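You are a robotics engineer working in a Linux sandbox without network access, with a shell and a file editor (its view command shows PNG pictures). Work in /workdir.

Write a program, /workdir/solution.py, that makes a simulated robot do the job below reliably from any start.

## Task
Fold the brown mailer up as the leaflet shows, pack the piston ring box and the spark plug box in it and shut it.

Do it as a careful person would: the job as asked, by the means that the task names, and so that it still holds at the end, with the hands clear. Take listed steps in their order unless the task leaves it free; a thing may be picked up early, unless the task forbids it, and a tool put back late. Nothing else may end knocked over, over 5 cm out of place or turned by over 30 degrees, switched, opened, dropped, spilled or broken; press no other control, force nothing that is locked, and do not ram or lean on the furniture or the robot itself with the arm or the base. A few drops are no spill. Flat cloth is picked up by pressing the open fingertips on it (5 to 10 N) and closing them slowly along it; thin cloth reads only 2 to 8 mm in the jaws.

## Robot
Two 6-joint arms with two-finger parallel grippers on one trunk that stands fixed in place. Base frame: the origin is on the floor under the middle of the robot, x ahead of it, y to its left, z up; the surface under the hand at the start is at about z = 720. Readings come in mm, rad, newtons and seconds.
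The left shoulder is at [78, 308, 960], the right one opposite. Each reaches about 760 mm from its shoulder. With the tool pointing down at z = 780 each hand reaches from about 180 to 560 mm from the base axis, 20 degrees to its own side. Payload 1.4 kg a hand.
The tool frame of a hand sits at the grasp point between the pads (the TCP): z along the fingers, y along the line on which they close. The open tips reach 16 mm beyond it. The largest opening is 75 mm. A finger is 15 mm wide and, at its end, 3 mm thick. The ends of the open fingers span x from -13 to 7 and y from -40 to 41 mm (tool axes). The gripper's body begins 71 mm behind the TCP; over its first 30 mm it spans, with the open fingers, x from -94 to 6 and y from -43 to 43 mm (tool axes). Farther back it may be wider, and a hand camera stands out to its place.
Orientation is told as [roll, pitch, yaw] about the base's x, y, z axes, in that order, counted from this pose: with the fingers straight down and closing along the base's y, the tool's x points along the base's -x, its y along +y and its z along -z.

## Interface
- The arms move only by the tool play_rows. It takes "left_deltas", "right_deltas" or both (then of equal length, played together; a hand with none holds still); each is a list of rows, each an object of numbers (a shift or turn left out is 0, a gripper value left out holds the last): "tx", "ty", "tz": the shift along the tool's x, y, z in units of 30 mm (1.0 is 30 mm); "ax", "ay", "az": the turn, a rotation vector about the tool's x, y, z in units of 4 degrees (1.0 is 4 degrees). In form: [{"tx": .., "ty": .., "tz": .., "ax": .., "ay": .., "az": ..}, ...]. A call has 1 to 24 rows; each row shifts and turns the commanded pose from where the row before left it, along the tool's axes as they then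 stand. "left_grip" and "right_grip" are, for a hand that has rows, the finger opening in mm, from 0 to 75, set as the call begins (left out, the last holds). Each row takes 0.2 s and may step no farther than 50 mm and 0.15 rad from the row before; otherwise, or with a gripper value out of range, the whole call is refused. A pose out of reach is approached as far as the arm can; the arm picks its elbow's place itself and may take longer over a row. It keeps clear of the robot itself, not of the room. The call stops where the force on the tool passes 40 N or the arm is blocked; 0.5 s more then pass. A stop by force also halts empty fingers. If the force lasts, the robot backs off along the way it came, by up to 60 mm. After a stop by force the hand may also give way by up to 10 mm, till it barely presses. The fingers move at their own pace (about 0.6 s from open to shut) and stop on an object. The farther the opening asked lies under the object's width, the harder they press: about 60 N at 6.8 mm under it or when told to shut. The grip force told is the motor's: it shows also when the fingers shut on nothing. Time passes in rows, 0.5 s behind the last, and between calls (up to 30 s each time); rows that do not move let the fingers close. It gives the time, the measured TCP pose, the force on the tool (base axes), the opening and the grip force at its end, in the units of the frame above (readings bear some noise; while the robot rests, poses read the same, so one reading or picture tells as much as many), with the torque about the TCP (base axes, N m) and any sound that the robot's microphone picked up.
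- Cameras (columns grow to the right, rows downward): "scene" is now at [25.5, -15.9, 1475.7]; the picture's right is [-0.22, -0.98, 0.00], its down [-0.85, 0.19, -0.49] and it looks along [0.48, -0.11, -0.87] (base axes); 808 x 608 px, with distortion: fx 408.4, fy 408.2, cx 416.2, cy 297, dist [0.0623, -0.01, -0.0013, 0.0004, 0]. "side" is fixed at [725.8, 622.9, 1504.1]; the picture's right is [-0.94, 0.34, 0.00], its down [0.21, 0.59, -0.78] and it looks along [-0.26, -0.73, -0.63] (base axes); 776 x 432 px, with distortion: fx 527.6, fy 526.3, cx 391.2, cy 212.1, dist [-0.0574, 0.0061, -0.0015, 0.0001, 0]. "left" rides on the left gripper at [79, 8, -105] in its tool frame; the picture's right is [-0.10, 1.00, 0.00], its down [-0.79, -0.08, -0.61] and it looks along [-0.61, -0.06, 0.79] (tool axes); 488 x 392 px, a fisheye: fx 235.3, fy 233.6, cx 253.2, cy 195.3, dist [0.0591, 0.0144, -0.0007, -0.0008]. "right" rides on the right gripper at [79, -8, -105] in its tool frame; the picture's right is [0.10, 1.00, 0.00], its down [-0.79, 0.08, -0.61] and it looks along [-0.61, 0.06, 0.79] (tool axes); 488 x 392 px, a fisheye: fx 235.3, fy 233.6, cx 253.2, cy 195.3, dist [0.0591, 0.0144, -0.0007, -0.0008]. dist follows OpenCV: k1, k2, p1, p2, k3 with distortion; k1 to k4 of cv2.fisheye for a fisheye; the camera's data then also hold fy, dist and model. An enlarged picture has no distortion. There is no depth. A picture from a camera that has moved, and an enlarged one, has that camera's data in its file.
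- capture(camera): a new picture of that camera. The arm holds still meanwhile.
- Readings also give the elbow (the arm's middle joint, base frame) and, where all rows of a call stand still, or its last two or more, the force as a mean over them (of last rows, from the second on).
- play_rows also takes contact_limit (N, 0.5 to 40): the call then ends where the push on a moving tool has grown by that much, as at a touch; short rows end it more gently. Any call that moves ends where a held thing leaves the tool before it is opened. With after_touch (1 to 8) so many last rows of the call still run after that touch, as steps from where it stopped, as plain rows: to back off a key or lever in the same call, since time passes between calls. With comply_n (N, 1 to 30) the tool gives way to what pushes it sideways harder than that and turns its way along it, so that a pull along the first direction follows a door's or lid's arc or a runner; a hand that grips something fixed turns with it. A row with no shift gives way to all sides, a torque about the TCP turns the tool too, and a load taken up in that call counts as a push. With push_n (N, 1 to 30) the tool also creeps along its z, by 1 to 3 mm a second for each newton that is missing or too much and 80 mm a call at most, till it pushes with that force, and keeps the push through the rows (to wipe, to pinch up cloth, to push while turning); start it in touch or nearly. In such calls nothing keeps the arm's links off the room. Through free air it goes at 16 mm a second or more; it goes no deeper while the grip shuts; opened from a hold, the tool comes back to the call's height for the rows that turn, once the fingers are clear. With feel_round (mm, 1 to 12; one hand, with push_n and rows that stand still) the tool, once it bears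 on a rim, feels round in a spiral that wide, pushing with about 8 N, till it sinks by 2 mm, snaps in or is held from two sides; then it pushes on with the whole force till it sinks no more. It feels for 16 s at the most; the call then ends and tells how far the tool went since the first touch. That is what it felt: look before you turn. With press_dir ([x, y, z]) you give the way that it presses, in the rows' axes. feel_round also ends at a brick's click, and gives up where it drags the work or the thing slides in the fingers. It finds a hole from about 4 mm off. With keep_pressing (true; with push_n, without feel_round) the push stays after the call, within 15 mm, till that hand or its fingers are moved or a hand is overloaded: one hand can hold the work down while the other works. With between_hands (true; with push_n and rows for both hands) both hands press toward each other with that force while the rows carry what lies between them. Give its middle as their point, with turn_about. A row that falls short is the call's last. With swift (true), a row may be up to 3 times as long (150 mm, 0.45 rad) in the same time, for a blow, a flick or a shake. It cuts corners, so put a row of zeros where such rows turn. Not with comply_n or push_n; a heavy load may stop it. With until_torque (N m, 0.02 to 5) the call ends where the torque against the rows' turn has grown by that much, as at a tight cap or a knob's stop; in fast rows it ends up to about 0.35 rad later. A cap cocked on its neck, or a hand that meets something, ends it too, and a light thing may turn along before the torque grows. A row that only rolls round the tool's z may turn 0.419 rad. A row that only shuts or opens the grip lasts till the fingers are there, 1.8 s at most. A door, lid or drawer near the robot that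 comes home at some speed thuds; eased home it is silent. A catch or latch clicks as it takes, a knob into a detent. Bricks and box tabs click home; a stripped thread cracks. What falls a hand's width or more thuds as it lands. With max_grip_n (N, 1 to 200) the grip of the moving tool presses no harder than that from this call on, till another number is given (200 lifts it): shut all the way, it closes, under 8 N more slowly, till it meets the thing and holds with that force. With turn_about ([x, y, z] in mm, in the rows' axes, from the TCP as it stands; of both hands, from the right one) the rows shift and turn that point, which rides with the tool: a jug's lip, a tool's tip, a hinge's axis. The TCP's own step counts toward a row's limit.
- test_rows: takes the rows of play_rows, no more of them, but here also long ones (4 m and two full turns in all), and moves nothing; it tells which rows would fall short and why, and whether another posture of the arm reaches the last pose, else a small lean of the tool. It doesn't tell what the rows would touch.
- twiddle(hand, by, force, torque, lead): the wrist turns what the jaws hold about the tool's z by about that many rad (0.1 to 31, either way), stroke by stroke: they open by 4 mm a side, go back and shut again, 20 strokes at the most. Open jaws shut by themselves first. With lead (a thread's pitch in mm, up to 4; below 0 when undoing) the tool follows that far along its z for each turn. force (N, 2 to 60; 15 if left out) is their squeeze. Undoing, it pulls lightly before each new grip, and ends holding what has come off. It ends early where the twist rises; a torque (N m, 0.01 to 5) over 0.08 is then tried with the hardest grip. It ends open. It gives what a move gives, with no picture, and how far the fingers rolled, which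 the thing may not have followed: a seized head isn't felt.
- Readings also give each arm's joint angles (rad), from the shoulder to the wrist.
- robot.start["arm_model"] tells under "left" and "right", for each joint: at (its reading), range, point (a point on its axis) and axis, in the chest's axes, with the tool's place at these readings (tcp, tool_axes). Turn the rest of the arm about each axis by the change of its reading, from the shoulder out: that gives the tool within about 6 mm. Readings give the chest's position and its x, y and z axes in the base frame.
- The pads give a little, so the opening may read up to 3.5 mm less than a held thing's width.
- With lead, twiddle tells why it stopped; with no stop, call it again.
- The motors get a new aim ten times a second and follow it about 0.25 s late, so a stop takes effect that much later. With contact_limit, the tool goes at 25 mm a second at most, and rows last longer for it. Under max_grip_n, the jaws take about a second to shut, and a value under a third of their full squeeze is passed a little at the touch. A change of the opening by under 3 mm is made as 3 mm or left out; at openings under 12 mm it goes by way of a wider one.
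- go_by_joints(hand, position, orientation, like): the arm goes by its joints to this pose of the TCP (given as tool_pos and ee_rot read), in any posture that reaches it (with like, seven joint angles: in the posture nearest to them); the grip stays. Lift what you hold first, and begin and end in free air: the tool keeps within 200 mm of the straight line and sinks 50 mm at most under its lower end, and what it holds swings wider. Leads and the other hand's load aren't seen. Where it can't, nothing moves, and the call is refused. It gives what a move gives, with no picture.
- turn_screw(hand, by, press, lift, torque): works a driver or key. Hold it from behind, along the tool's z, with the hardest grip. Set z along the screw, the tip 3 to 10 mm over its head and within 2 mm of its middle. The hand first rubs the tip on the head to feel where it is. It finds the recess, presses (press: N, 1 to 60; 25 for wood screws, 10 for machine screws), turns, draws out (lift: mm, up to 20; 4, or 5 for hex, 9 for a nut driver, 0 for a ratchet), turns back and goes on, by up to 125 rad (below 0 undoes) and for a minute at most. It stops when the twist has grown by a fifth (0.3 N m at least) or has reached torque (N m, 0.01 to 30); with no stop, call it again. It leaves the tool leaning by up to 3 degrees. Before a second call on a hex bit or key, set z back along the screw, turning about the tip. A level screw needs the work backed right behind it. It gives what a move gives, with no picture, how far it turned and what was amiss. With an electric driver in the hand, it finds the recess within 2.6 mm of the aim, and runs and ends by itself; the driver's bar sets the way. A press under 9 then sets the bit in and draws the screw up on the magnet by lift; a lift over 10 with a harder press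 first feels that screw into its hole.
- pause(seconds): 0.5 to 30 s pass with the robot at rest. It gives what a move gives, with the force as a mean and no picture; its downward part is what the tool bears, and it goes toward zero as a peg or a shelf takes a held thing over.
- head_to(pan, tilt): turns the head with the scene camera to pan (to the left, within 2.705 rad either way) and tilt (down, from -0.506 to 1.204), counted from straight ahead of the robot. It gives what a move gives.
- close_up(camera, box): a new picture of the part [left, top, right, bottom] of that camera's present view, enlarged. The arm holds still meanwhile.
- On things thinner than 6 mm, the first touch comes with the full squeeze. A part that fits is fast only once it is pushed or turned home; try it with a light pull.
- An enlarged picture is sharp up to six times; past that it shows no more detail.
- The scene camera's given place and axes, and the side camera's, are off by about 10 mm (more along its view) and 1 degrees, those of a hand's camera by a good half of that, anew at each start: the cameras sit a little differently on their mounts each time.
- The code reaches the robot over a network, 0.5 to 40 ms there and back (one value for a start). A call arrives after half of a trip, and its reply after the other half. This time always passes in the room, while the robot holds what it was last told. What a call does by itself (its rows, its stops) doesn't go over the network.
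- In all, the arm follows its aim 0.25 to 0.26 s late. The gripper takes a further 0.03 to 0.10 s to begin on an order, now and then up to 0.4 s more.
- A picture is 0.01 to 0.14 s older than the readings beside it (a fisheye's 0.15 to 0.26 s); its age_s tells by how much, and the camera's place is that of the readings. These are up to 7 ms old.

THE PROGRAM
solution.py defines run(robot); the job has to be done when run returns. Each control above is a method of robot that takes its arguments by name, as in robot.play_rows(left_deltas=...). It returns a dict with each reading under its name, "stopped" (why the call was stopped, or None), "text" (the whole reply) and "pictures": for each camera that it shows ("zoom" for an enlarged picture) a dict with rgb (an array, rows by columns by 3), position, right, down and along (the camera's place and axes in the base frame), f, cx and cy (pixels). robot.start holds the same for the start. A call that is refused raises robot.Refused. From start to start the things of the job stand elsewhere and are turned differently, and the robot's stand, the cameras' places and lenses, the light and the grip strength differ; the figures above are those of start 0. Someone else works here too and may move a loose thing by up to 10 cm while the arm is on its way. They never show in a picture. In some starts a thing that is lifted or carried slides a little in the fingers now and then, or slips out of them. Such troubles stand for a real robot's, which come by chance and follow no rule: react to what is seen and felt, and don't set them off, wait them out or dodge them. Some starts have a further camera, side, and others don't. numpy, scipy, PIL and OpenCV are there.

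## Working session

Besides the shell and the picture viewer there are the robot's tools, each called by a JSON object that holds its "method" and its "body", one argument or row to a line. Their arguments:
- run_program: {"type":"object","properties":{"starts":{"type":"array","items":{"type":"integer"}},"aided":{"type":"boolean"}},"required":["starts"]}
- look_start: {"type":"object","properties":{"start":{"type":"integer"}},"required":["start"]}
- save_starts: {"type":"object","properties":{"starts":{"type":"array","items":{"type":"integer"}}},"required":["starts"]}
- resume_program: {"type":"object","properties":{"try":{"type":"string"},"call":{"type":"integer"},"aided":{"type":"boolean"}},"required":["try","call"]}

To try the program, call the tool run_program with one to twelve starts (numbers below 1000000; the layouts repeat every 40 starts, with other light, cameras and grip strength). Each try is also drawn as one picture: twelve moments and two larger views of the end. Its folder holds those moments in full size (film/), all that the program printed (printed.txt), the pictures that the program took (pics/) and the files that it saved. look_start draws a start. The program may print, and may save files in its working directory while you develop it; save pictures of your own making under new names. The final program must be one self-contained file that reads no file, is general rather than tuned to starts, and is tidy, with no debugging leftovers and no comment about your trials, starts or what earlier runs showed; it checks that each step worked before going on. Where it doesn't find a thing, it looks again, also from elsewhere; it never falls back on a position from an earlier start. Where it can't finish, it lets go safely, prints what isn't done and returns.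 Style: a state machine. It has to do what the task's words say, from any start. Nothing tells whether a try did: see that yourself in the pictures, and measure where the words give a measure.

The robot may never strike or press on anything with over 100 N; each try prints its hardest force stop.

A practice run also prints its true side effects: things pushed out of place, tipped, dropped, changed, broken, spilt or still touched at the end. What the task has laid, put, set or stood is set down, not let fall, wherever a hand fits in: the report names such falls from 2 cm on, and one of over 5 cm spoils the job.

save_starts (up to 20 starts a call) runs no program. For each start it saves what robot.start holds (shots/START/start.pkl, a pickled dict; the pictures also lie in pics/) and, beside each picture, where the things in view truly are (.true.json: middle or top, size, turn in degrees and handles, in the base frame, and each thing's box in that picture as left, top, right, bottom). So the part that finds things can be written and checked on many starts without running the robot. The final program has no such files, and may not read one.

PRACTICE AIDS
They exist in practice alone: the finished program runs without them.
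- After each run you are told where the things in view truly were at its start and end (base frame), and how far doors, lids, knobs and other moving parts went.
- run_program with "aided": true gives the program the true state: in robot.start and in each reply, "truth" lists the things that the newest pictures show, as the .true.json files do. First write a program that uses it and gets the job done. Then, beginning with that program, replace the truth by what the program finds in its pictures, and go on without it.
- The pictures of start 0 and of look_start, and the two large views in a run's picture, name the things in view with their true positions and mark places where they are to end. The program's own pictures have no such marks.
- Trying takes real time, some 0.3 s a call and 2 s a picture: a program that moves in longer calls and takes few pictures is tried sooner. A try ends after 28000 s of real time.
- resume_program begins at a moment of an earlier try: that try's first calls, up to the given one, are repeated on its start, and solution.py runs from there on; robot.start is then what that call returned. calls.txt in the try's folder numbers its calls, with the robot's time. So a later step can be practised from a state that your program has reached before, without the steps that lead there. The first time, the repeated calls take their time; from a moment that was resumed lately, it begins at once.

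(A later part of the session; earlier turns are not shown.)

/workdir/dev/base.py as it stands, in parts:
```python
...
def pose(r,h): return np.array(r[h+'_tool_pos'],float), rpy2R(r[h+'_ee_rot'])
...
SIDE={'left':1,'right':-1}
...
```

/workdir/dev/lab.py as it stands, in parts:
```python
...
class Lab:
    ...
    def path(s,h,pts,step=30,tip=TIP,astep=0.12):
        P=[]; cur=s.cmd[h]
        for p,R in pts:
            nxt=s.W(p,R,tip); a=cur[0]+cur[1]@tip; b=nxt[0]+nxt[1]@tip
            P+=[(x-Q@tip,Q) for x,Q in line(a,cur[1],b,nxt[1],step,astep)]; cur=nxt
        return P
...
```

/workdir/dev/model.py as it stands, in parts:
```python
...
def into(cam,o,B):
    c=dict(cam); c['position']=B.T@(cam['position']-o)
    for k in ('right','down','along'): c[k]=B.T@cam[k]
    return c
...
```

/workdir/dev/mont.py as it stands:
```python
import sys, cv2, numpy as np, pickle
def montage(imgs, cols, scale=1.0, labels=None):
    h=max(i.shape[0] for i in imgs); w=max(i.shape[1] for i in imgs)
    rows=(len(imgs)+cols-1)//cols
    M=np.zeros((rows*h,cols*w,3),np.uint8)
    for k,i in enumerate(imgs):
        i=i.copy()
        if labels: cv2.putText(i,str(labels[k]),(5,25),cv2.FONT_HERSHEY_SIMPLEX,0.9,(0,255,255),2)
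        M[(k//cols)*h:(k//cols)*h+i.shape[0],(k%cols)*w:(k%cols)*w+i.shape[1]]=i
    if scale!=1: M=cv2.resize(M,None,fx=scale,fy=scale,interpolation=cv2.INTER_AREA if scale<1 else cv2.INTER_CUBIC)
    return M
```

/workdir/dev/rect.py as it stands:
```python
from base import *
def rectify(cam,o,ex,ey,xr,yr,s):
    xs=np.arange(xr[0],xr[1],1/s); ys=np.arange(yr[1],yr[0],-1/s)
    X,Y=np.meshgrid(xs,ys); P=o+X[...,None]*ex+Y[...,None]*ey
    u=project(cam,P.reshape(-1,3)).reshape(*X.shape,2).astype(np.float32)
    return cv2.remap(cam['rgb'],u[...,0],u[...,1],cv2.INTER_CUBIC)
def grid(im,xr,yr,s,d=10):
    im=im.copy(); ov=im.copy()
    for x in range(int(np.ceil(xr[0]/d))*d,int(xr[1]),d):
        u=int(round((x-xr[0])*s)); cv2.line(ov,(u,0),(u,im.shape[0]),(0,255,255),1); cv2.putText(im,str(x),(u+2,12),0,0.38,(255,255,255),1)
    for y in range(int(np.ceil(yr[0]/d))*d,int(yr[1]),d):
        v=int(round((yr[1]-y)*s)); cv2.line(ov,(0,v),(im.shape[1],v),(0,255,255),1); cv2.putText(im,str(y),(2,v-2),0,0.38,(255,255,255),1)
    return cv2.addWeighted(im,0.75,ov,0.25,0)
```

View /workdir/view/a.png

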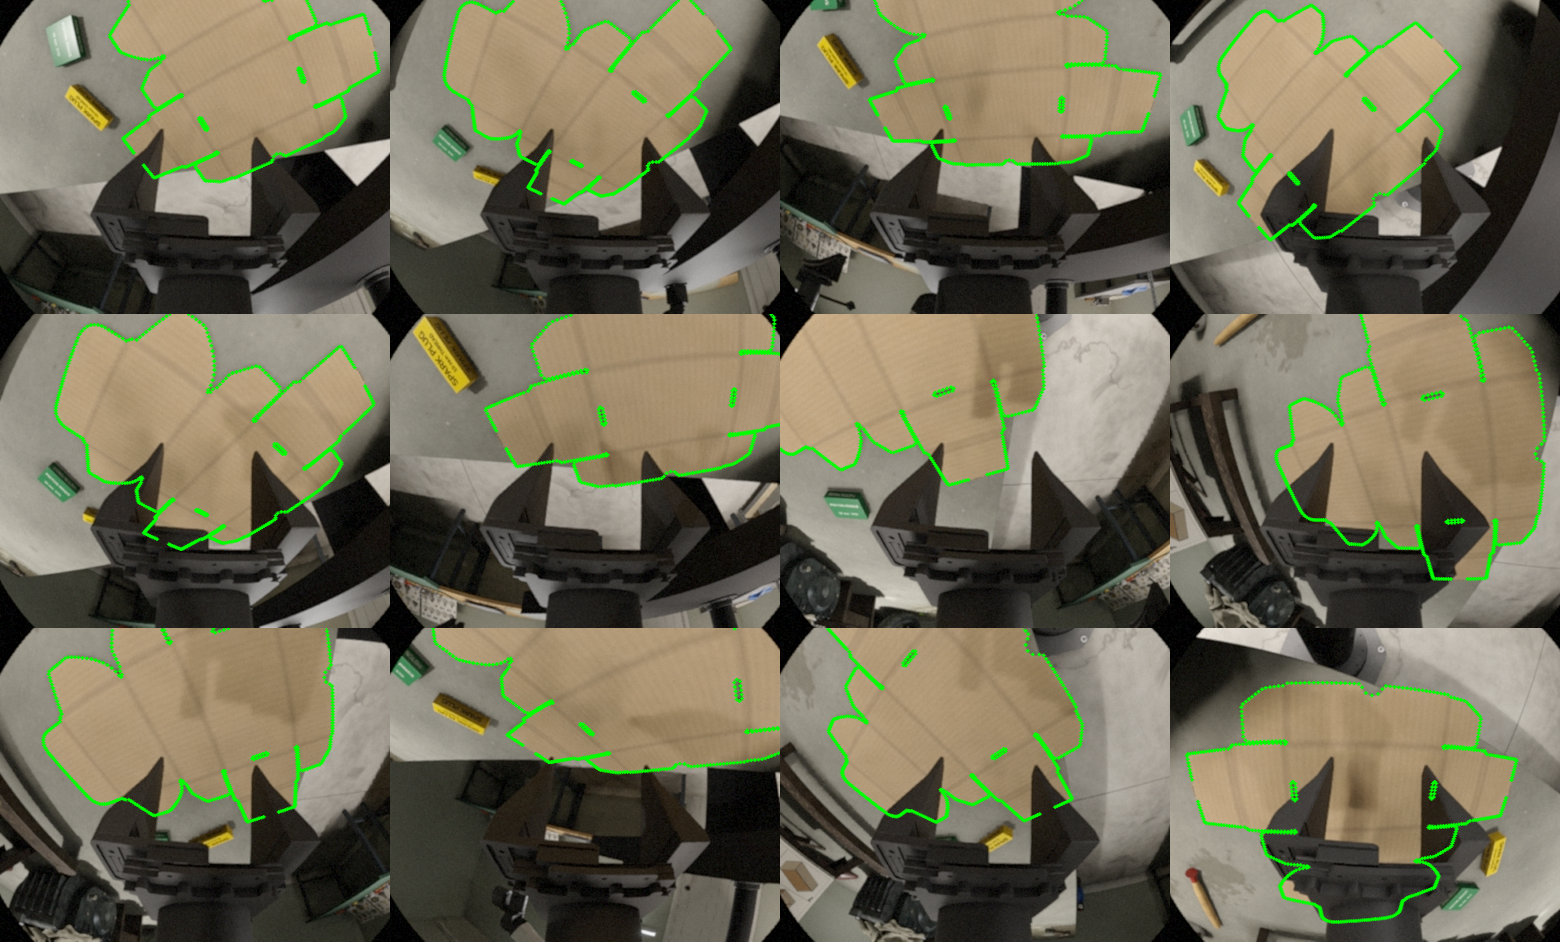

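```bash
cd /workdir; cat > dev/fing.py <<'EOF'
import sys; sys.path.insert(0,'/workdir/dev')
from model import *
from rect import *
from mont import montage
out=[]
for run in ('012_start23','012_start10'):
    data,T=pickle.load(open(f'runs/{run}/cal.pkl','rb'))
    for h in SIDE:
        ims=[]
        for hh,cmd,r,cam in data:
            if hh!=h: continue
            c=into(cam,*pose(r,h)); xr,yr=(-80,80),(-70,35)
            ims.append(rectify(c,np.array([6.,0,0]),np.array([0,1.,0]),np.array([0,0,1.]),xr,yr,5))
        print(h,c['position'],c['right'],c['down'],r[h+'_finger_gap'])
        im=np.percentile(np.array(ims),70,axis=0)[...,::-1]
        out.append(grid((255*(im/255.)**.6).astype(np.uint8),xr,yr,5))
cv2.imwrite('view/a.png',montage(out,2))
EOF
python3 dev/fing.py
```

```text
left [  78.8    7.6 -104.5] [-0.1  1.   0. ] [-0.8 -0.1 -0.6] 75.0
right [  79.    -7.7 -105.3] [ 0.1  1.  -0. ] [-0.8  0.1 -0.6] 75.0
left [  79.3    7.5 -104.9] [-0.1  1.   0. ] [-0.8 -0.1 -0.6] 75.1
right [  78.9   -7.7 -104.9] [ 0.1  1.  -0. ] [-0.8  0.1 -0.6] 75.1
```

View /workdir/view/a.png

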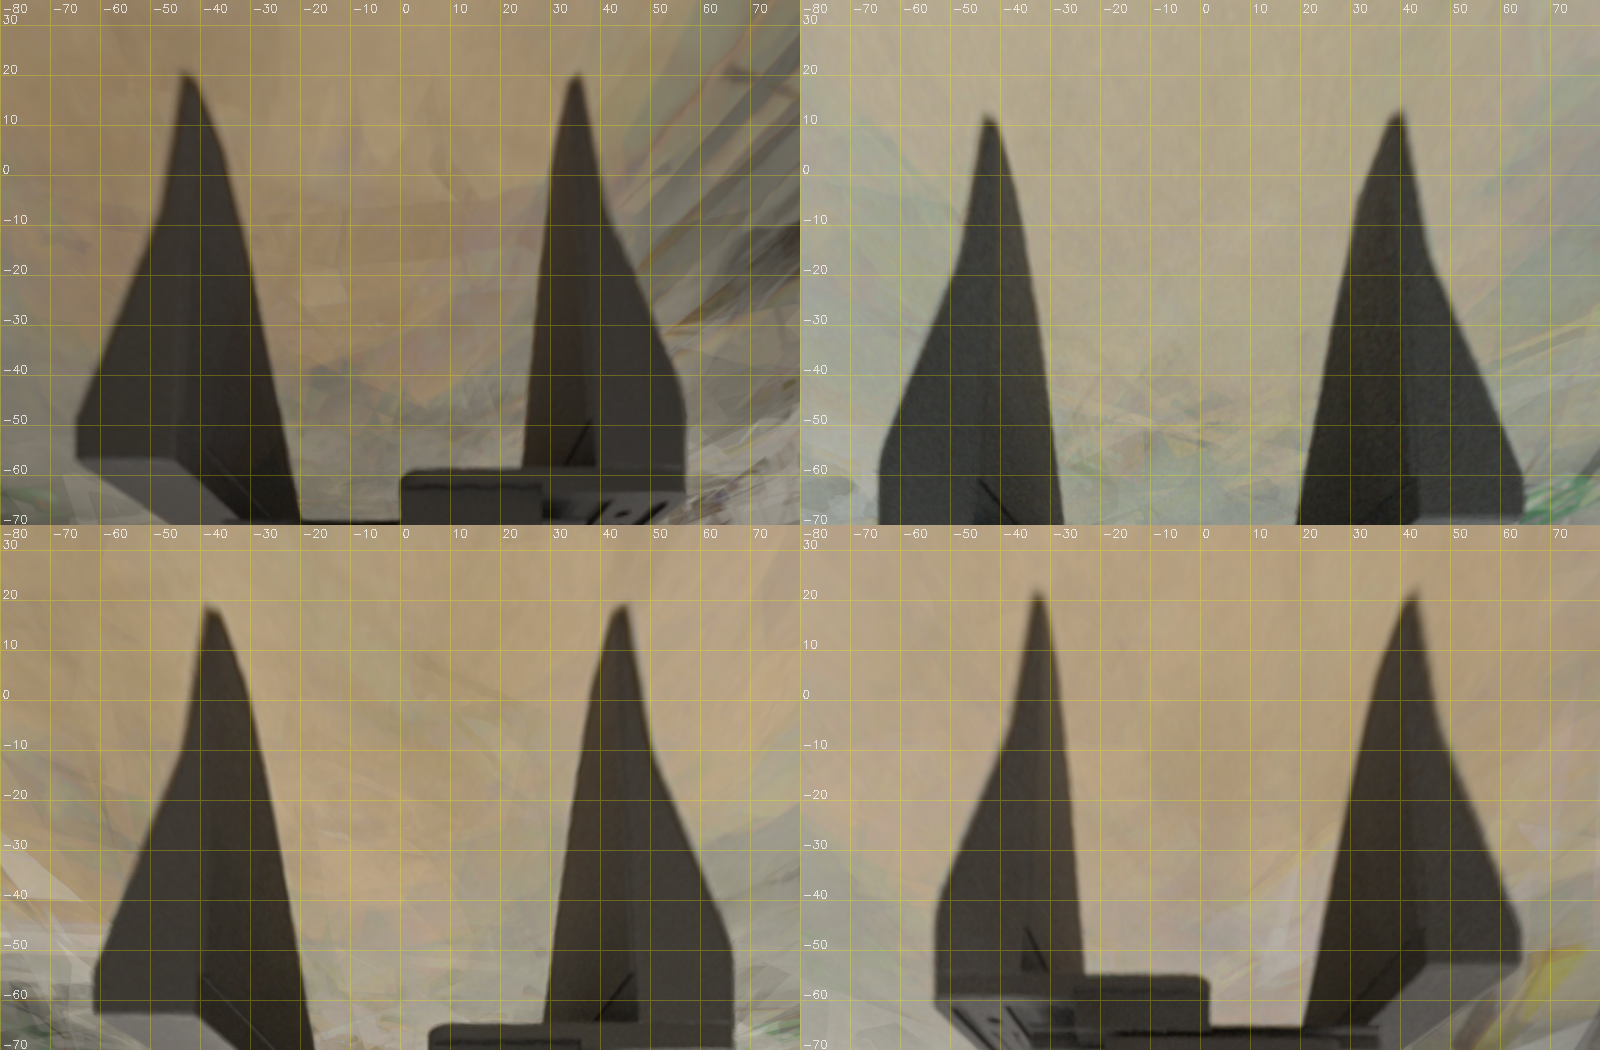

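```bash
cd /workdir; ls; ls dev runs; wc -l dev/*.py
```

```text
dev
pics
runs
shots
solution.py
start0
view
dev:
__pycache__
base.py
cal.py
dry.py
fing.py
geo.py
kin.py
lab.py
model.py
mont.py
rect.py
see.py

runs:
003_start0
004_start0
005_start2
006_start2
007_start6
008_start6
009_start23
010_start23
011_start23
012_start10
012_start23
   53 dev/base.py
   39 dev/cal.py
   38 dev/dry.py
   17 dev/fing.py
   22 dev/geo.py
   16 dev/kin.py
   82 dev/lab.py
  105 dev/model.py
   11 dev/mont.py
   13 dev/rect.py
   13 dev/see.py
  409 total
```

```bash
cd /workdir; cat dev/base.py dev/lab.py dev/model.py
```

```text
import numpy as np, cv2, json, time, pickle, os
from scipy.spatial.transform import Rotation as Rot
R0=np.diag([-1.,1,-1])
def rpy2R(r): return Rot.from_euler('xyz',r).as_matrix()@R0
def R2rpy(R): return Rot.from_matrix(R@R0).as_euler('xyz')
def rv(v): return Rot.from_rotvec(v).as_matrix()
def logR(R): return Rot.from_matrix(R).as_rotvec()
def pose(r,h): return np.array(r[h+'_tool_pos'],float), rpy2R(r[h+'_ee_rot'])
def row(p0,Ra,p1,Rb):
    t=Ra.T@(p1-p0)/30; a=np.degrees(logR(Ra.T@Rb))/4
    return dict(tx=float(t[0]),ty=float(t[1]),tz=float(t[2]),ax=float(a[0]),ay=float(a[1]),az=float(a[2]))
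def line(p0,Ra,p1,Rb,step=30,astep=0.12,n=None):
    w=logR(Ra.T@Rb)
    if n is None: n=max(1,int(np.ceil(max(np.linalg.norm(p1-p0)/step,np.linalg.norm(w)/astep))))
    return [(p0+(p1-p0)*k/n,Ra@rv(w*k/n)) for k in range(1,n+1)]
np.set_printoptions(precision=1,suppress=True,linewidth=200)
SIDE={'left':1,'right':-1}
LO=np.array([-2.583,-1.536,0.26,-1.536,0.035,-2.059]); HI=np.array([3.019,2.059,3.054,1.536,3.107,2.059])
UPPER,FORE,FORE_A=264.,np.hypot(245,60),np.arctan2(60,245)
def Rz(a): c,s=np.cos(a),np.sin(a); return np.array([[c,-s,0],[s,c,0],[0,0,1.]])
def Ry(a): c,s=np.cos(a),np.sin(a); return np.array([[c,0,s],[0,1.,0],[-s,0,c]])
def Rx(a): c,s=np.cos(a),np.sin(a); return np.array([[1.,0,0],[0,c,-s],[0,s,c]])
RT=np.array([[0,0,1.],[0,1,0],[-1,0,0]])
def fk(h,q,full=False):
    g=-SIDE[h]; A=Rz(g*q[0]); b=np.array([60,300.*SIDE[h],960])
    sh=b+A@[20,0,0]; B=A@Ry(q[1]); el=sh+B@[0,0,264]; C=B@Ry(q[2]-np.pi/2); j4=el+C@[245,0,60]
    D=C@Ry(q[3]); w=j4+D@[74,0,0]; E=D@Rz(-g*(q[4]-np.pi/2)); F=E@Rx(g*q[5]); p=w+F@[166.3,0,-44]
    if full: return p,F@RT,np.array([b,sh,el,j4,w,w]),np.array([[0,0,g],A[:,1],A[:,1],A[:,1],-g*D[:,2],g*E[:,0]])
    return p,F@RT
def ik(h,p,R):
    g=-SIDE[h]; F=R@RT.T; w=p-F@[166.3,0,-44]-np.array([60,300.*SIDE[h],960])
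    a=np.arctan2(w[1],w[0]); A=Rz(a); x=A.T@F[:,0]
    lat=np.arcsin(np.clip(x[1],-1,1)); pitch=np.arctan2(-x[2],x[0])
    D=A@Ry(pitch); j=A.T@(w-D@[74,0,0])-[20,0,0]; d=np.hypot(j[0],j[2])
    c=(d*d-UPPER**2-FORE**2)/(2*UPPER*FORE); bend=np.arccos(np.clip(c,-1,1))
    q2=np.arctan2(j[0],j[2])-np.arctan2(FORE*np.sin(bend),UPPER+FORE*np.cos(bend)); q3=bend+FORE_A
    M=(D@Rz(lat)).T@F
    q=np.array([g*a,q2,q3,pitch-(q2+q3-np.pi/2),np.pi/2-g*lat,g*np.arctan2(M[2,1],M[1,1])])
    return q, min((q-LO).min(),(HI-q).min(),(UPPER+FORE-6-d)/100)
def joints(r,h): return np.array(r[h+'_joint angles'])[[0,1,3,4,5,6]]
def project(cam,P):
    X=(np.atleast_2d(P)-cam['position'])@np.array([cam['right'],cam['down'],cam['along']]).T
    x=X[:,:2]/X[:,2:]; f=np.array([cam['f'],cam.get('fy',cam['f'])]); k=cam.get('dist')
    if k is not None:
        if cam['model']=='fisheye':
            r=np.hypot(X[:,0],X[:,1])+1e-9; t=np.arctan2(r,X[:,2]); x=X[:,:2]*(t*(1+k[0]*t**2+k[1]*t**4+k[2]*t**6+k[3]*t**8)/r)[:,None]
        else:
            r2=(x**2).sum(1); a,b=x[:,0],x[:,1]; m=1+k[0]*r2+k[1]*r2**2+k[4]*r2**3
            x=np.c_[a*m+2*k[2]*a*b+k[3]*(r2+2*a*a),b*m+k[2]*(r2+2*b*b)+2*k[3]*a*b]
    return x*f+[cam['cx'],cam['cy']]
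def loadpic(path):
    c=json.load(open(path+'.json')); c={k:(np.array(v) if isinstance(v,list) else v) for k,v in c.items()}
    c['rgb']=cv2.imread(path+'.png')[...,::-1].copy(); return c
from base import *
import atexit
SHORT={'front wall':'F','back wall':'B','left front ear':'lfe','right front ear':'rfe','left back ear':'lbe','right back ear':'rbe','left outer wall':'lo','right outer wall':'ro','left wall top':'lt','right wall top':'rt','left inner wall':'li','right inner wall':'ri','lid':'lid','tuck flap':'tf','left lid wing':'lw','right lid wing':'rw'}
def unit(v): v=np.array(v,float); return v/np.linalg.norm(v)
def orient(z,x):
    z=unit(z); x=np.array(x,float); x=unit(x-z*(x@z)); return np.c_[x,np.cross(z,x),z]
def lean(az,tilt,cam):
    "tool pointing down, tipped by tilt toward azimuth az; camera side toward azimuth cam (deg)"
    a=np.radians(az); return rv(np.radians(tilt)*np.array([np.sin(a),-np.cos(a),0]))@Rz(np.radians(cam)+np.pi)@R0
TIP=np.array([0,0,15.5])
class Lab:
    def __init__(s,robot,src=None,call=None):
        s.robot=robot; s.r=robot.start; s.n=0; s.hist={}
        if src is None:
            s.cmd={h:pose(s.r,h) for h in SIDE}; s.T={}; s.take(s.r); s.cams=dict(s.r['pictures']); s.frame()
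            for c in s.cams: s.cams[c]={k:v for k,v in s.cams[c].items() if k!='rgb'}
        else:
            H=pickle.load(open(f'/workdir/runs/{src}/state.pkl','rb')); s.__dict__.update(pickle.loads(H[call])); s.n=call
    def save(s):
        s.hist[s.n]=pickle.dumps(dict(cmd=s.cmd,T=s.T,cams=s.cams,o=s.o,B=s.B)); pickle.dump(s.hist,open('state.pkl','wb'))
    def call(s,name,**kw):
        r=getattr(s.robot,name)(**kw); s.n+=1
        if 'clock' in r and 'left_tool_pos' in r: s.r=r
        if 'sound' in r['text'] or 'heard' in r['text']: print('   SOUND',[l for l in r['text'].split('\n') if 'sound' in l or 'heard' in l])
        for l in r['text'].split('\n'):
            if 'out of reach' in l: print('   SHORT',l); raise SystemExit
        if name in('play_rows','pause'):
            with open('log.pkl','ab') as f: pickle.dump((s.n,dict(s.cmd),{k:v for k,v in r.items() if k not in('pictures','truth','text')}),f)
        s.save(); return r
    def take(s,r):
        s.fresh=getattr(s,'fresh',{})
        for t in r.get('truth',[]): s.T[t['name']]=t; s.fresh[t['name']]=t
    def frame(s):
        m=s.T['brown mailer']; s.o=np.array([m['centre'][0],m['centre'][1],720.]); s.B=Rz(np.radians(m['yaw']))
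    def W(s,p,R,tip=TIP): 
        R=s.B@R; return s.o+s.B@np.array(p,float)-R@tip,R
    def at(s,h,tip=TIP):
        p,R=pose(s.r,h); return s.B.T@(p+R@tip-s.o)
    def cmdat(s,h,tip=TIP):
        p,R=s.cmd[h]; return s.B.T@(p+R@tip-s.o)
    def play(s,paths,tag='',tip=TIP,**kw):
        n=max(len(P) for P in paths.values())
        for h,P in paths.items():
            for q in P:
                j,m=ik(h,*q)
                if m<0: print('UNREACH',h,tag,m,np.round(j,2).tolist()); raise SystemExit
        for i in range(0,n,24):
            a={}
            for h,P in paths.items():
                P=list(P)+[P[-1]]*(n-len(P)); rows=[]
                for q in P[i:i+24]: rows.append(row(*s.cmd[h],*q)); s.cmd[h]=q
                a[h+'_deltas']=rows
            r=s.call('play_rows',**a,**kw)
            if r['stopped']: print('STOPPED',r['stopped']); break
        if tag is not None:
            print(f'[{s.n}]',tag,*[f"{h[0]}: cmd{s.cmdat(h,tip)} at{s.at(h,tip)} F{s.B.T@r[h+'_ft_force']} g{r[h+'_finger_gap']}" for h in paths])
        return r
    def path(s,h,pts,step=30,tip=TIP,astep=0.12):
        P=[]; cur=s.cmd[h]
        for p,R in pts:
            nxt=s.W(p,R,tip); a=cur[0]+cur[1]@tip; b=nxt[0]+nxt[1]@tip
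            P+=[(x-Q@tip,Q) for x,Q in line(a,cur[1],b,nxt[1],step,astep)]; cur=nxt
        return P
    def go(s,h,pts,tag='',step=30,tip=TIP,grip=None,**kw):
        if grip is not None: kw[h+'_grip']=grip
        return s.play({h:s.path(h,pts,step,tip)},tag,tip,**kw)
    def zoom(s,name,P,half):
        u=project(s.cams[name],s.o+s.B@np.array(P,float))[0]
        r=s.call('close_up',camera=name,box=[int(u[0]-half*1.33),int(u[1]-half),int(u[0]+half*1.33),int(u[1]+half)]); s.take(r); return r
    def look(s,tag='',P=(0,20,30),half=(95,75),cams=('scene','side')):
        s.fresh={}
        for c in cams:
            if c in ('left','right'): r=s.call('capture',camera=c); s.take(r); im=r['pictures'][c]['rgb']
            else: im=s.zoom(c,P,half[0] if c=='scene' else half[1])['pictures']['zoom']['rgb']
            cv2.imwrite(f'v{s.n:03d}_{tag}_{c}.jpg',im[...,::-1])
        m=s.fresh.get('brown mailer')
        print(f'[{s.n}] LOOK',tag,' '.join(f"{v}={s.fresh['brown mailer '+k]['now']:.0f}" for k,v in SHORT.items() if 'brown mailer '+k in s.fresh and abs(s.fresh['brown mailer '+k]['now'])>0.5), 
              'box',m and (s.B.T@(np.array(m['centre'])-s.o),m['yaw'],m['tilt']))
    def head(s):
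        v=s.o+s.B@[0,30,0]-[0,0,1476]
        s.call('head_to',pan=float(np.arctan2(v[1],v[0])),tilt=float(min(1.2,np.arctan2(-v[2],np.hypot(v[0],v[1])))))
        r=s.call('capture',camera='scene'); s.cams['scene']={k:v for k,v in r['pictures']['scene'].items() if k!='rgb'}; s.take(r)
from base import *
CARD=2.8
def both_sides(half): return half+[(-x,y) for x,y in half[::-1]]
def flipped(P,sx,sy): return [(sx*x,sy*y) for x,y in P]
def _panels():
    ear=[(82.4,53.8),(124.5,53.8),(128.4,57.7),(128.4,91.3),(104,106.2),(82.4,107.4)]
    wing=[(74.4,112.1),(85,114.2),(95,119.3),(105,128),(115,140),(124.2,153.8),(124.2,183.6),(74.4,201)]
    P={'floor':(None,(0,0),(1,0),both_sides([(85.7,-50.5),(85.7,50.5)])),
       'F':('floor',(0,-50.5),(-1,0),both_sides([(3.3,-99),(8.5,-102.8),(11,-109.4),(82.4,-109.4),(82.4,-50.5)])),
       'B':('floor',(0,50.5),(1,0),both_sides([(82.4,50.5),(82.4,109.3)])),
       'lid':('B',(0,109.3),(1,0),both_sides([(74.4,109.3),(74.4,207)])),
       'tf':('lid',(0,207),(1,0),both_sides([(69.9,207),(69.9,238.6),(68.1,247.1),(63.4,254.1),(56.3,258.9),(48,260.6)]))}
    for n,s in (('l',-1),('r',1)):
        ax=(0,-s)
        P[n+'fe']=('F',(82.4*s,-80),ax,flipped(ear,s,-1)); P[n+'be']=('B',(82.4*s,80),ax,flipped(ear,s,1))
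        P[n+'o']=('floor',(85.7*s,0),ax,flipped([(85.7,-50.5),(90,-52),(144.7,-52),(144.7,52),(90,52),(85.7,50.5)],s,1))
        P[n+'t']=(n+'o',(144.7*s,0),ax,flipped([(144.7,-47.8),(151.6,-47.8),(151.6,47.8),(144.7,47.8)],s,1))
        P[n+'i']=(n+'t',(151.6*s,0),ax,flipped([(151.6,-47.8),(207.8,-44.8),(207.8,44.8),(151.6,47.8)],s,1))
        P[n+'w']=('lid',(74.4*s,156),ax,flipped(wing,s,1))
    return P
PANELS=_panels(); NAMES=list(PANELS)
def inside(poly,Q):
    a=poly; b=np.roll(poly,-1,0); x,y=Q[:,:1],Q[:,1:2]
    with np.errstate(divide='ignore',invalid='ignore'):
        return (((a[:,1]>y)!=(b[:,1]>y))&(x<a[:,0]+(y-a[:,1])*(b[:,0]-a[:,0])/(b[:,1]-a[:,1]))).sum(1)%2==1
POLY={n:np.array(p[3],float) for n,p in PANELS.items()}
def frames(ang):
    "panel -> (R,t): flat coordinates (mid plane z=0) to box frame (z=0 on the bench)"
    T={}
    for n,(par,pt,ax,_) in PANELS.items():
        if par is None: T[n]=(np.eye(3),np.array([0,0,CARD/2])); continue
        R=rv(np.radians(ang.get(n,0))*np.array([*ax,0.])); c=np.array([*pt,0.]); Rp,tp=T[par]
        T[n]=(Rp@R,Rp@(c-R@c)+tp)
    return T
def _rim(step=4):
    out=[]
    loops=[(n,P,1) for n,P in POLY.items()]+[('floor',np.array([(76.3*s,-11),(80.7*s,-11),(80.7*s,11),(76.3*s,11)]),-1) for s in (-1,1)]
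    for li,(n,P,sg) in enumerate(loops):
        area=np.sign(np.sum(P[:,0]*np.roll(P[:,1],-1)-P[:,1]*np.roll(P[:,0],-1)))*sg
        for e,(a,b) in enumerate(zip(P,np.roll(P,-1,0))):
            L=np.linalg.norm(b-a); d=(b-a)/L; nrm=area*np.array([d[1],-d[0]]); k=max(1,int(L/step))
            for t in (np.arange(k)+.5)/k:
                p=a+(b-a)*t
                if sg>0 and any(inside(Q,(p+nrm*.3)[None])[0] for m,Q in POLY.items() if m!=n): continue
                if n[-1]=='i' and abs(p[1])<12: continue
                out.append((NAMES.index(n),*p,*nrm,li*100+e))
    return np.array(out)
RIM=_rim()
def rim_points(ang,eye):
    T=frames(ang); P=np.zeros((len(RIM),3)); N=P.copy(); U=P.copy()
    for i,n in enumerate(NAMES):
        m=RIM[:,0]==i; R,t=T[n]; p=RIM[m,1:3]@R[:,:2].T+t
        up=R[:,2]*np.sign((eye-t)@R[:,2])
        P[m]=p+up*CARD/2; N[m]=RIM[m,3:5]@R[:,:2].T; U[m]=up
    return P,N,U,T
def hidden(P,own,eye,T):
    hid=np.zeros(len(P),bool)
    for i,n in enumerate(NAMES):
        R,t=T[n]; a=(P-t)@R; e=(eye-t)@R
        m=(a[:,2]*e[2]<0)&(own!=i)
        if m.any():
            k=a[m,2:]/(a[m,2:]-e[2]); hid[m]|=inside(POLY[n],a[m,:2]+k*(e[:2]-a[m,:2]))
    return hid
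def moved(cam,d,about):
    "camera turned by d[3:] about a point and shifted by d[:3]"
    R=rv(d[3:]); c=dict(cam); c['position']=R@(cam['position']-about)+about+d[:3]
    for k in ('right','down','along'): c[k]=R@cam[k]
    return c
def into(cam,o,B):
    c=dict(cam); c['position']=B.T@(cam['position']-o)
    for k in ('right','down','along'): c[k]=B.T@cam[k]
    return c
def brown(rgb,blur=0.8):
    f=cv2.GaussianBlur(rgb.astype(np.float32),(0,0),blur); return f[...,0]-f[...,2]
def sample(img,u):
    return cv2.remap(img,u[...,0].astype(np.float32),u[...,1].astype(np.float32),cv2.INTER_LINEAR,borderMode=cv2.BORDER_CONSTANT,borderValue=0)
def fit_camera(cam,ang={},reach=(30,20,12,8,5,3,3),sig=(10,0.05),occ=None):
    "cam is given in the box frame; returns it corrected so that the mailer's rim lies on the picture's edges"
    img=brown(cam['rgb']); grey=cam['rgb'].astype(np.float32).max(2); H,Wd=img.shape; d=np.zeros(6); c0=cam; about=cam['position']+cam['along']*150
    prior=np.diag([1/sig[0]]*3+[1/sig[1]]*3)
    for rr in reach:
        cam=moved(c0,d,about); eye=cam['position']; P,N,U,T=rim_points(ang,eye)
        u=project(cam,P); tg=project(cam,P+np.cross(N,U)*.1)-u; n=np.c_[tg[:,1],-tg[:,0]]; n/=np.linalg.norm(n,axis=1)[:,None]+1e-12
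        n*=np.sign(((project(cam,P+N*.1)-u)*n).sum(1))[:,None]
        v=eye-P; v/=np.linalg.norm(v,axis=1)[:,None]
        ok=(u[:,0]>3)&(u[:,0]<Wd-3)&(u[:,1]>3)&(u[:,1]<H-3)&(v@cam['along']<-0.3)&((v*U).sum(1)>0.2)&~hidden(P,RIM[:,0],eye,T)
        if occ is not None: ok&=sample(occ.astype(np.float32),u[None])[0]<0.5
        s=np.arange(-rr-2,rr+2.1,.5); pr=sample(img,u[ok,None]+n[ok,None]*s[None,:,None])
        g=pr[:,:-4]-pr[:,4:]; s=s[2:-2]; level=np.percentile(pr,80)
        sc=g*np.exp(-.5*(s/rr)**2*.7); k=np.clip(sc.argmax(1),1,len(s)-2); i=np.arange(len(k))
        a,b,c=g[i,k-1],g[i,k],g[i,k+1]; off=s[k]+.25*np.clip((a-c)/np.minimum(a-2*b+c,-1e-6),-2,2)
        good=b>0.15*level; idx=np.where(ok)[0][good]; tgt=(u[idx]*n[idx]).sum(1)+off[good]
        for it in range(4):
            f=lambda dd:(project(moved(c0,dd,about),P[idx])*n[idx]).sum(1)-tgt
            r=f(d); J=np.array([(f(d+e*h)-r)/h for e,h in zip(np.eye(6),[.1]*3+[1e-3]*3)]).T
            sg=max(0.5,rr/5); w=1/(1+(r/sg)**2)/sg**2/6
            d=d-np.linalg.solve(J.T@(J*w[:,None])+prior**2,J.T@(w*r)+prior**2@d)
    cam=moved(c0,d,about); r=f(d)
    return cam,dict(idx=idx,r=r,n=int(ok.sum()),inl=int((abs(r)<1.2).sum()),u=project(cam,P[idx]),nrm=n[idx],d=d,scale=np.linalg.norm(project(cam,P[idx]+N[idx])-project(cam,P[idx]),axis=1))
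def overlay(cam,ang={},k=1.5):
    im=cv2.resize((255*(cam['rgb'][...,::-1]/255.)**.7).astype(np.uint8),None,fx=k,fy=k,interpolation=cv2.INTER_CUBIC)
    P,N,U,T=rim_points(ang,cam['position']); h=hidden(P,RIM[:,0],cam['position'],T)
    for u in project(cam,P[~h]):
        if np.abs(u).max()<3000: cv2.circle(im,tuple(((u+.5)*k*8-4).astype(int)),10,(0,255,0),-1,cv2.LINE_AA,3)
    return im
```

```bash
cd /workdir; cat dev/geo.py dev/dry.py dev/see.py dev/cal.py dev/fing.py solution.py
```

```text
from base import *
def hand_spheres(h,gap):
    S=[]
    for sg in (1,-1):
        for x,z,r in ((0,10,5),(-3,-2,8),(-14,-14,9),(-2,-18,8),(-8,-36,14),(-32,-36,14),(-8,-58,16),(-40,-58,16),(-76,-60,16)):
            S.append((x,sg*(gap/2+max(0,(10-z)*0.16)),z,r))
    for x in (-10,-44,-78):
        for y in (-28,0,28): S.append((x,y,-82,19))
    for z in (-110,-135,-160,-185): S.append((-44,0,z,31))
    for x in (5,25,45,62): S.append((x,8*SIDE[h]*x/80,-120,8))
    S.append((80,8*SIDE[h],-118,18))
    return np.array(S,float)
def arm_spheres(h,p,R,gap):
    q,m=ik(h,p,R); _,_,P,A=fk(h,q,True); S=hand_spheres(h,gap)
    C=[np.c_[S[:,:3]@R.T+p,S[:,3]]]
    w=P[4]; C.append([[*(w+A[4]*(-SIDE[h])*-1*45),36]]) ; C.append([[*w,34]])
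    C.append([[*(P[3]),45]])
    for t in np.linspace(0.15,1,7): C.append([[*(P[3]+(P[2]-P[3])*t+np.array([0,0,15])),42]])
    return np.vstack(C)
def plate_gap(S):
    d=np.maximum(np.abs(S[:,:3]-[47,0,885])-[113,410,8],0); return (np.linalg.norm(d,axis=1)-S[:,3]).min()
def arms_gap(A,B): return (np.linalg.norm(A[:,None,:3]-B[None,:,:3],axis=2)-A[:,None,3]-B[None,:,3]).min()
import sys,os,importlib.util; sys.path.insert(0,'/workdir/dev')
from geo import *
import lab
class Fake:
    def __init__(s,start):
        s.start=pickle.load(open(f'/workdir/shots/{start}/start.pkl','rb')); T={}
        for c in ['scene','left','right','side']:
            for t in json.load(open(f'/workdir/shots/{start}/pics/000_{c}.true.json'))['things']: T[t['name']]=t
        s.start['truth']=list(T.values()); s.gap={h:75 for h in SIDE}; s.L=None
    def rep(s):
        r=dict(s.start); r['text']=''; r['truth']=[]; r['pictures']=dict(r['pictures'],zoom=r['pictures']['scene'])
        for h in SIDE:
            r[h+'_tool_pos']=s.L.cmd[h][0]; r[h+'_ee_rot']=R2rpy(s.L.cmd[h][1]); r[h+'_finger_gap']=s.gap[h]
        return r
    def __getattr__(s,n): return lambda **kw: s.rep()
start=int(sys.argv[1]); F=Fake(start)
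_init=lab.Lab.__init__
def init(s,*a,**k): F.L=s; _init(s,*a,**k)
lab.Lab.__init__=init
_play=lab.Lab.play
def play(s,paths,tag='',tip=lab.TIP,**kw):
    for h in SIDE: F.gap[h]=kw.get(h+'_grip',F.gap[h])
    n=max(len(P) for P in paths.values()); worst=[9,999,999,999]
    for i in range(n):
        cur={h:(paths[h][min(i,len(paths[h])-1)] if h in paths else s.cmd[h]) for h in SIDE}
        S={h:arm_spheres(h,*cur[h],F.gap[h]) for h in SIDE}
        for h in paths:
            worst[0]=min(worst[0],ik(h,*cur[h])[1]); worst[1]=min(worst[1],plate_gap(S[h])); worst[3]=min(worst[3],(S[h][18:,2]-S[h][18:,3]).min()-720)
        worst[2]=min(worst[2],arms_gap(S['left'],S['right']))
    flag='  <<<<' if worst[0]<0.05 or worst[1]<12 or worst[2]<10 or worst[3]<0 else ''
    if flag or '-v' in sys.argv: print(f'{tag}: ik {worst[0]:.2f} plate {worst[1]:.0f} arms {worst[2]:.0f} table {worst[3]:.0f}',[np.round(ik(h,*P[-1])[0],2).tolist() for h,P in paths.items()],flag)
    for h,P in paths.items(): s.cmd[h]=P[-1]
    s.r=F.rep(); return s.r
lab.Lab.play=play
lab.Lab.look=lambda *a,**k: None
lab.Lab.save=lambda s: None
sp=importlib.util.spec_from_file_location('sol','/workdir/solution.py'); m=importlib.util.module_from_spec(sp); sp.loader.exec_module(m)
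os.makedirs('/tmp/dry',exist_ok=True); os.chdir('/tmp/dry'); m.run(F); print('dry done')
import sys,glob,os; sys.path.insert(0,'/workdir/dev')
from mont import *
run=sorted(glob.glob('/workdir/runs/*'))[-1] if sys.argv[1]=='last' else glob.glob(f'/workdir/runs/{sys.argv[1]}*')[0]
pat=sys.argv[2] if len(sys.argv)>2 else ''
F=[f for f in sorted(glob.glob(run+'/v*.jpg')) if any(p in os.path.basename(f) for p in pat.split(','))]
if len(sys.argv)>4: F=eval('F['+sys.argv[4]+']')
cols=int(sys.argv[3]) if len(sys.argv)>3 else 3
imgs=[cv2.imread(f) for f in F]
imgs=[cv2.resize(i,(640,int(640*i.shape[0]/i.shape[1])),interpolation=cv2.INTER_AREA) for i in imgs]
imgs=[(255*(i/255.)**0.7).astype(np.uint8) for i in imgs]
M=montage(imgs,cols,1,[os.path.basename(f)[1:-4] for f in F])
k=min(1,1600/M.shape[1],1300/M.shape[0])
cv2.imwrite('/workdir/view/a.png',cv2.resize(M,None,fx=k,fy=k,interpolation=cv2.INTER_AREA)); print(run,len(F))
import sys; sys.path.insert(0,'/workdir/dev')
from model import *
from mont import montage
from scipy.optimize import least_squares
np.set_printoptions(precision=2)
def boxpose(T):
    src=[];dst=[]
    for n,loc in (('',(0,0)),(' back wall',(0,50.5)),(' front wall',(0,-50.5)),(' lid',(0,109.3)),(' tuck flap',(0,207)),(' right inner wall',(151.6,0)),(' left inner wall',(-151.6,0)),(' right wall top',(144.7,0)),(' left wall top',(-144.7,0)),(' right outer wall',(85.7,0)),(' left outer wall',(-85.7,0))):
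        t=T.get('brown mailer'+n)
        if t: src.append(loc); dst.append(t.get('pivot',t['centre'])[:2])
    src=np.array(src);dst=np.array(dst); a=src-src.mean(0); b=dst-dst.mean(0)
    th=np.arctan2((a[:,0]*b[:,1]-a[:,1]*b[:,0]).sum(),(a*b).sum()); B=Rz(th)
    return np.r_[dst.mean(0)-B[:2,:2]@src.mean(0),720],B
if __name__=='__main__':
  for run in sys.argv[1:]:
    data,T=pickle.load(open(f'runs/{run}/cal.pkl','rb')); o,B=boxpose(T); ims=[]; obs={h:[] for h in SIDE}
    for h,cmd,r,cam in data:
        c=into(cam,o,B); c1,info=fit_camera(c,reach=(40,30,20,12,8,5,3,3),sig=(8,0.06))
        ims.append(overlay(c1,k=0.8))
        Rc=B@np.c_[c1['right'],c1['down'],c1['along']]; pc=o+B@c1['position']
        if info['inl']>60 and info['inl']>0.5*info['n']: obs[h].append((joints(r,h),pose(r,h),cam,pc,Rc,info['inl'],cmd))
    cv2.imwrite('view/a.png',montage(ims[:12],4))
    pickle.dump(obs,open(f'runs/{run}/obs.pkl','wb'))
    for h in SIDE:
        print(run,h,len(obs[h]))
        O=obs[h]
        def res(x,mount=True):
            out=[]
            for q,(p,R),cam,pc,Rc,n,cmd in O:
                Rn=np.c_[cam['right'],cam['down'],cam['along']]
                tc=R.T@(cam['position']-p)+x[6:9]; Rm=rv(x[9:12]/57.3)@R.T@Rn
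                p1,R1=fk(h,q+x[:6]/57.3)
                Rt=Rc@Rm.T; pt=pc-Rt@tc
                out.append(np.r_[pt-p1,logR(Rt@R1.T)*57.3*3])
            return np.r_[np.ravel(out),x[6:9]/5,x[9:]/.6,x[:6]/5]
        print(' raw rms',np.sqrt((res(np.zeros(12))[:-12].reshape(-1,6)**2).mean(0))/[1,1,1,3,3,3])
        s=least_squares(res,np.zeros(12),loss='soft_l1'); E=s.fun[:-12].reshape(-1,6)/[1,1,1,3,3,3]
        print(' joint off',s.x[:6],'mount',s.x[6:],'rms',np.sqrt((E**2).mean(0)))
        if h=='right': print(np.c_[E,[x[5] for x in O]].round(1))
import sys; sys.path.insert(0,'/workdir/dev')
from model import *
from rect import *
from mont import montage
out=[]
for run in ('012_start23','012_start10'):
    data,T=pickle.load(open(f'runs/{run}/cal.pkl','rb'))
    for h in SIDE:
        ims=[]
        for hh,cmd,r,cam in data:
            if hh!=h: continue
            c=into(cam,*pose(r,h)); xr,yr=(-80,80),(-70,35)
            ims.append(rectify(c,np.array([6.,0,0]),np.array([0,1.,0]),np.array([0,0,1.]),xr,yr,5))
        print(h,c['position'],c['right'],c['down'],r[h+'_finger_gap'])
        im=np.percentile(np.array(ims),70,axis=0)[...,::-1]
        out.append(grid((255*(im/255.)**.6).astype(np.uint8),xr,yr,5))
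cv2.imwrite('view/a.png',montage(out,2))
import sys,os
sys.path.insert(0,'/workdir/dev')
from lab import *
from geo import *
def run(robot):
    L=Lab(robot); L.head(); rng=np.random.default_rng(1); data=[]
    def park(h): 
        L.play({h:line(*L.cmd[h],np.array([300,480.*SIDE[h],930]),R0)},None)
    park('left'); park('right')
    L.look('start',P=(0,70,0),half=(130,110))
    for h in ('right','left'):
        k=0
        while k<16:
            R=lean(rng.uniform(0,360),rng.uniform(0,40),(0 if h=='right' else 200)+rng.uniform(-110,110))
            p=(rng.uniform(-120,120),rng.uniform(-80,130),rng.uniform(35,120))
            P=L.path(h,[(p,R)]); o=[x for x in SIDE if x!=h][0]; So=arm_spheres(o,*L.cmd[o],75)
            if min(ik(h,*q)[1] for q in P)<0.1: continue
            S=[arm_spheres(h,*q,75) for q in P]
            if min(plate_gap(x) for x in S)<25 or min(arms_gap(x,So) for x in S)<25 or min((x[:,2]-x[:,3]).min() for x in S)<745: continue
            L.play({h:P},None); k+=1
            r=L.call('capture',camera=h)
            data.append((h,L.cmd[h],{k:v for k,v in L.r.items() if k not in('pictures','truth')},r['pictures'].get(h)))
        p,R=L.cmd[h]; L.play({h:line(p,R,np.array([330,200.*SIDE[h],880]),R0)},None); park(h)
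    pickle.dump((data,L.T),open('cal.pkl','wb'))
```

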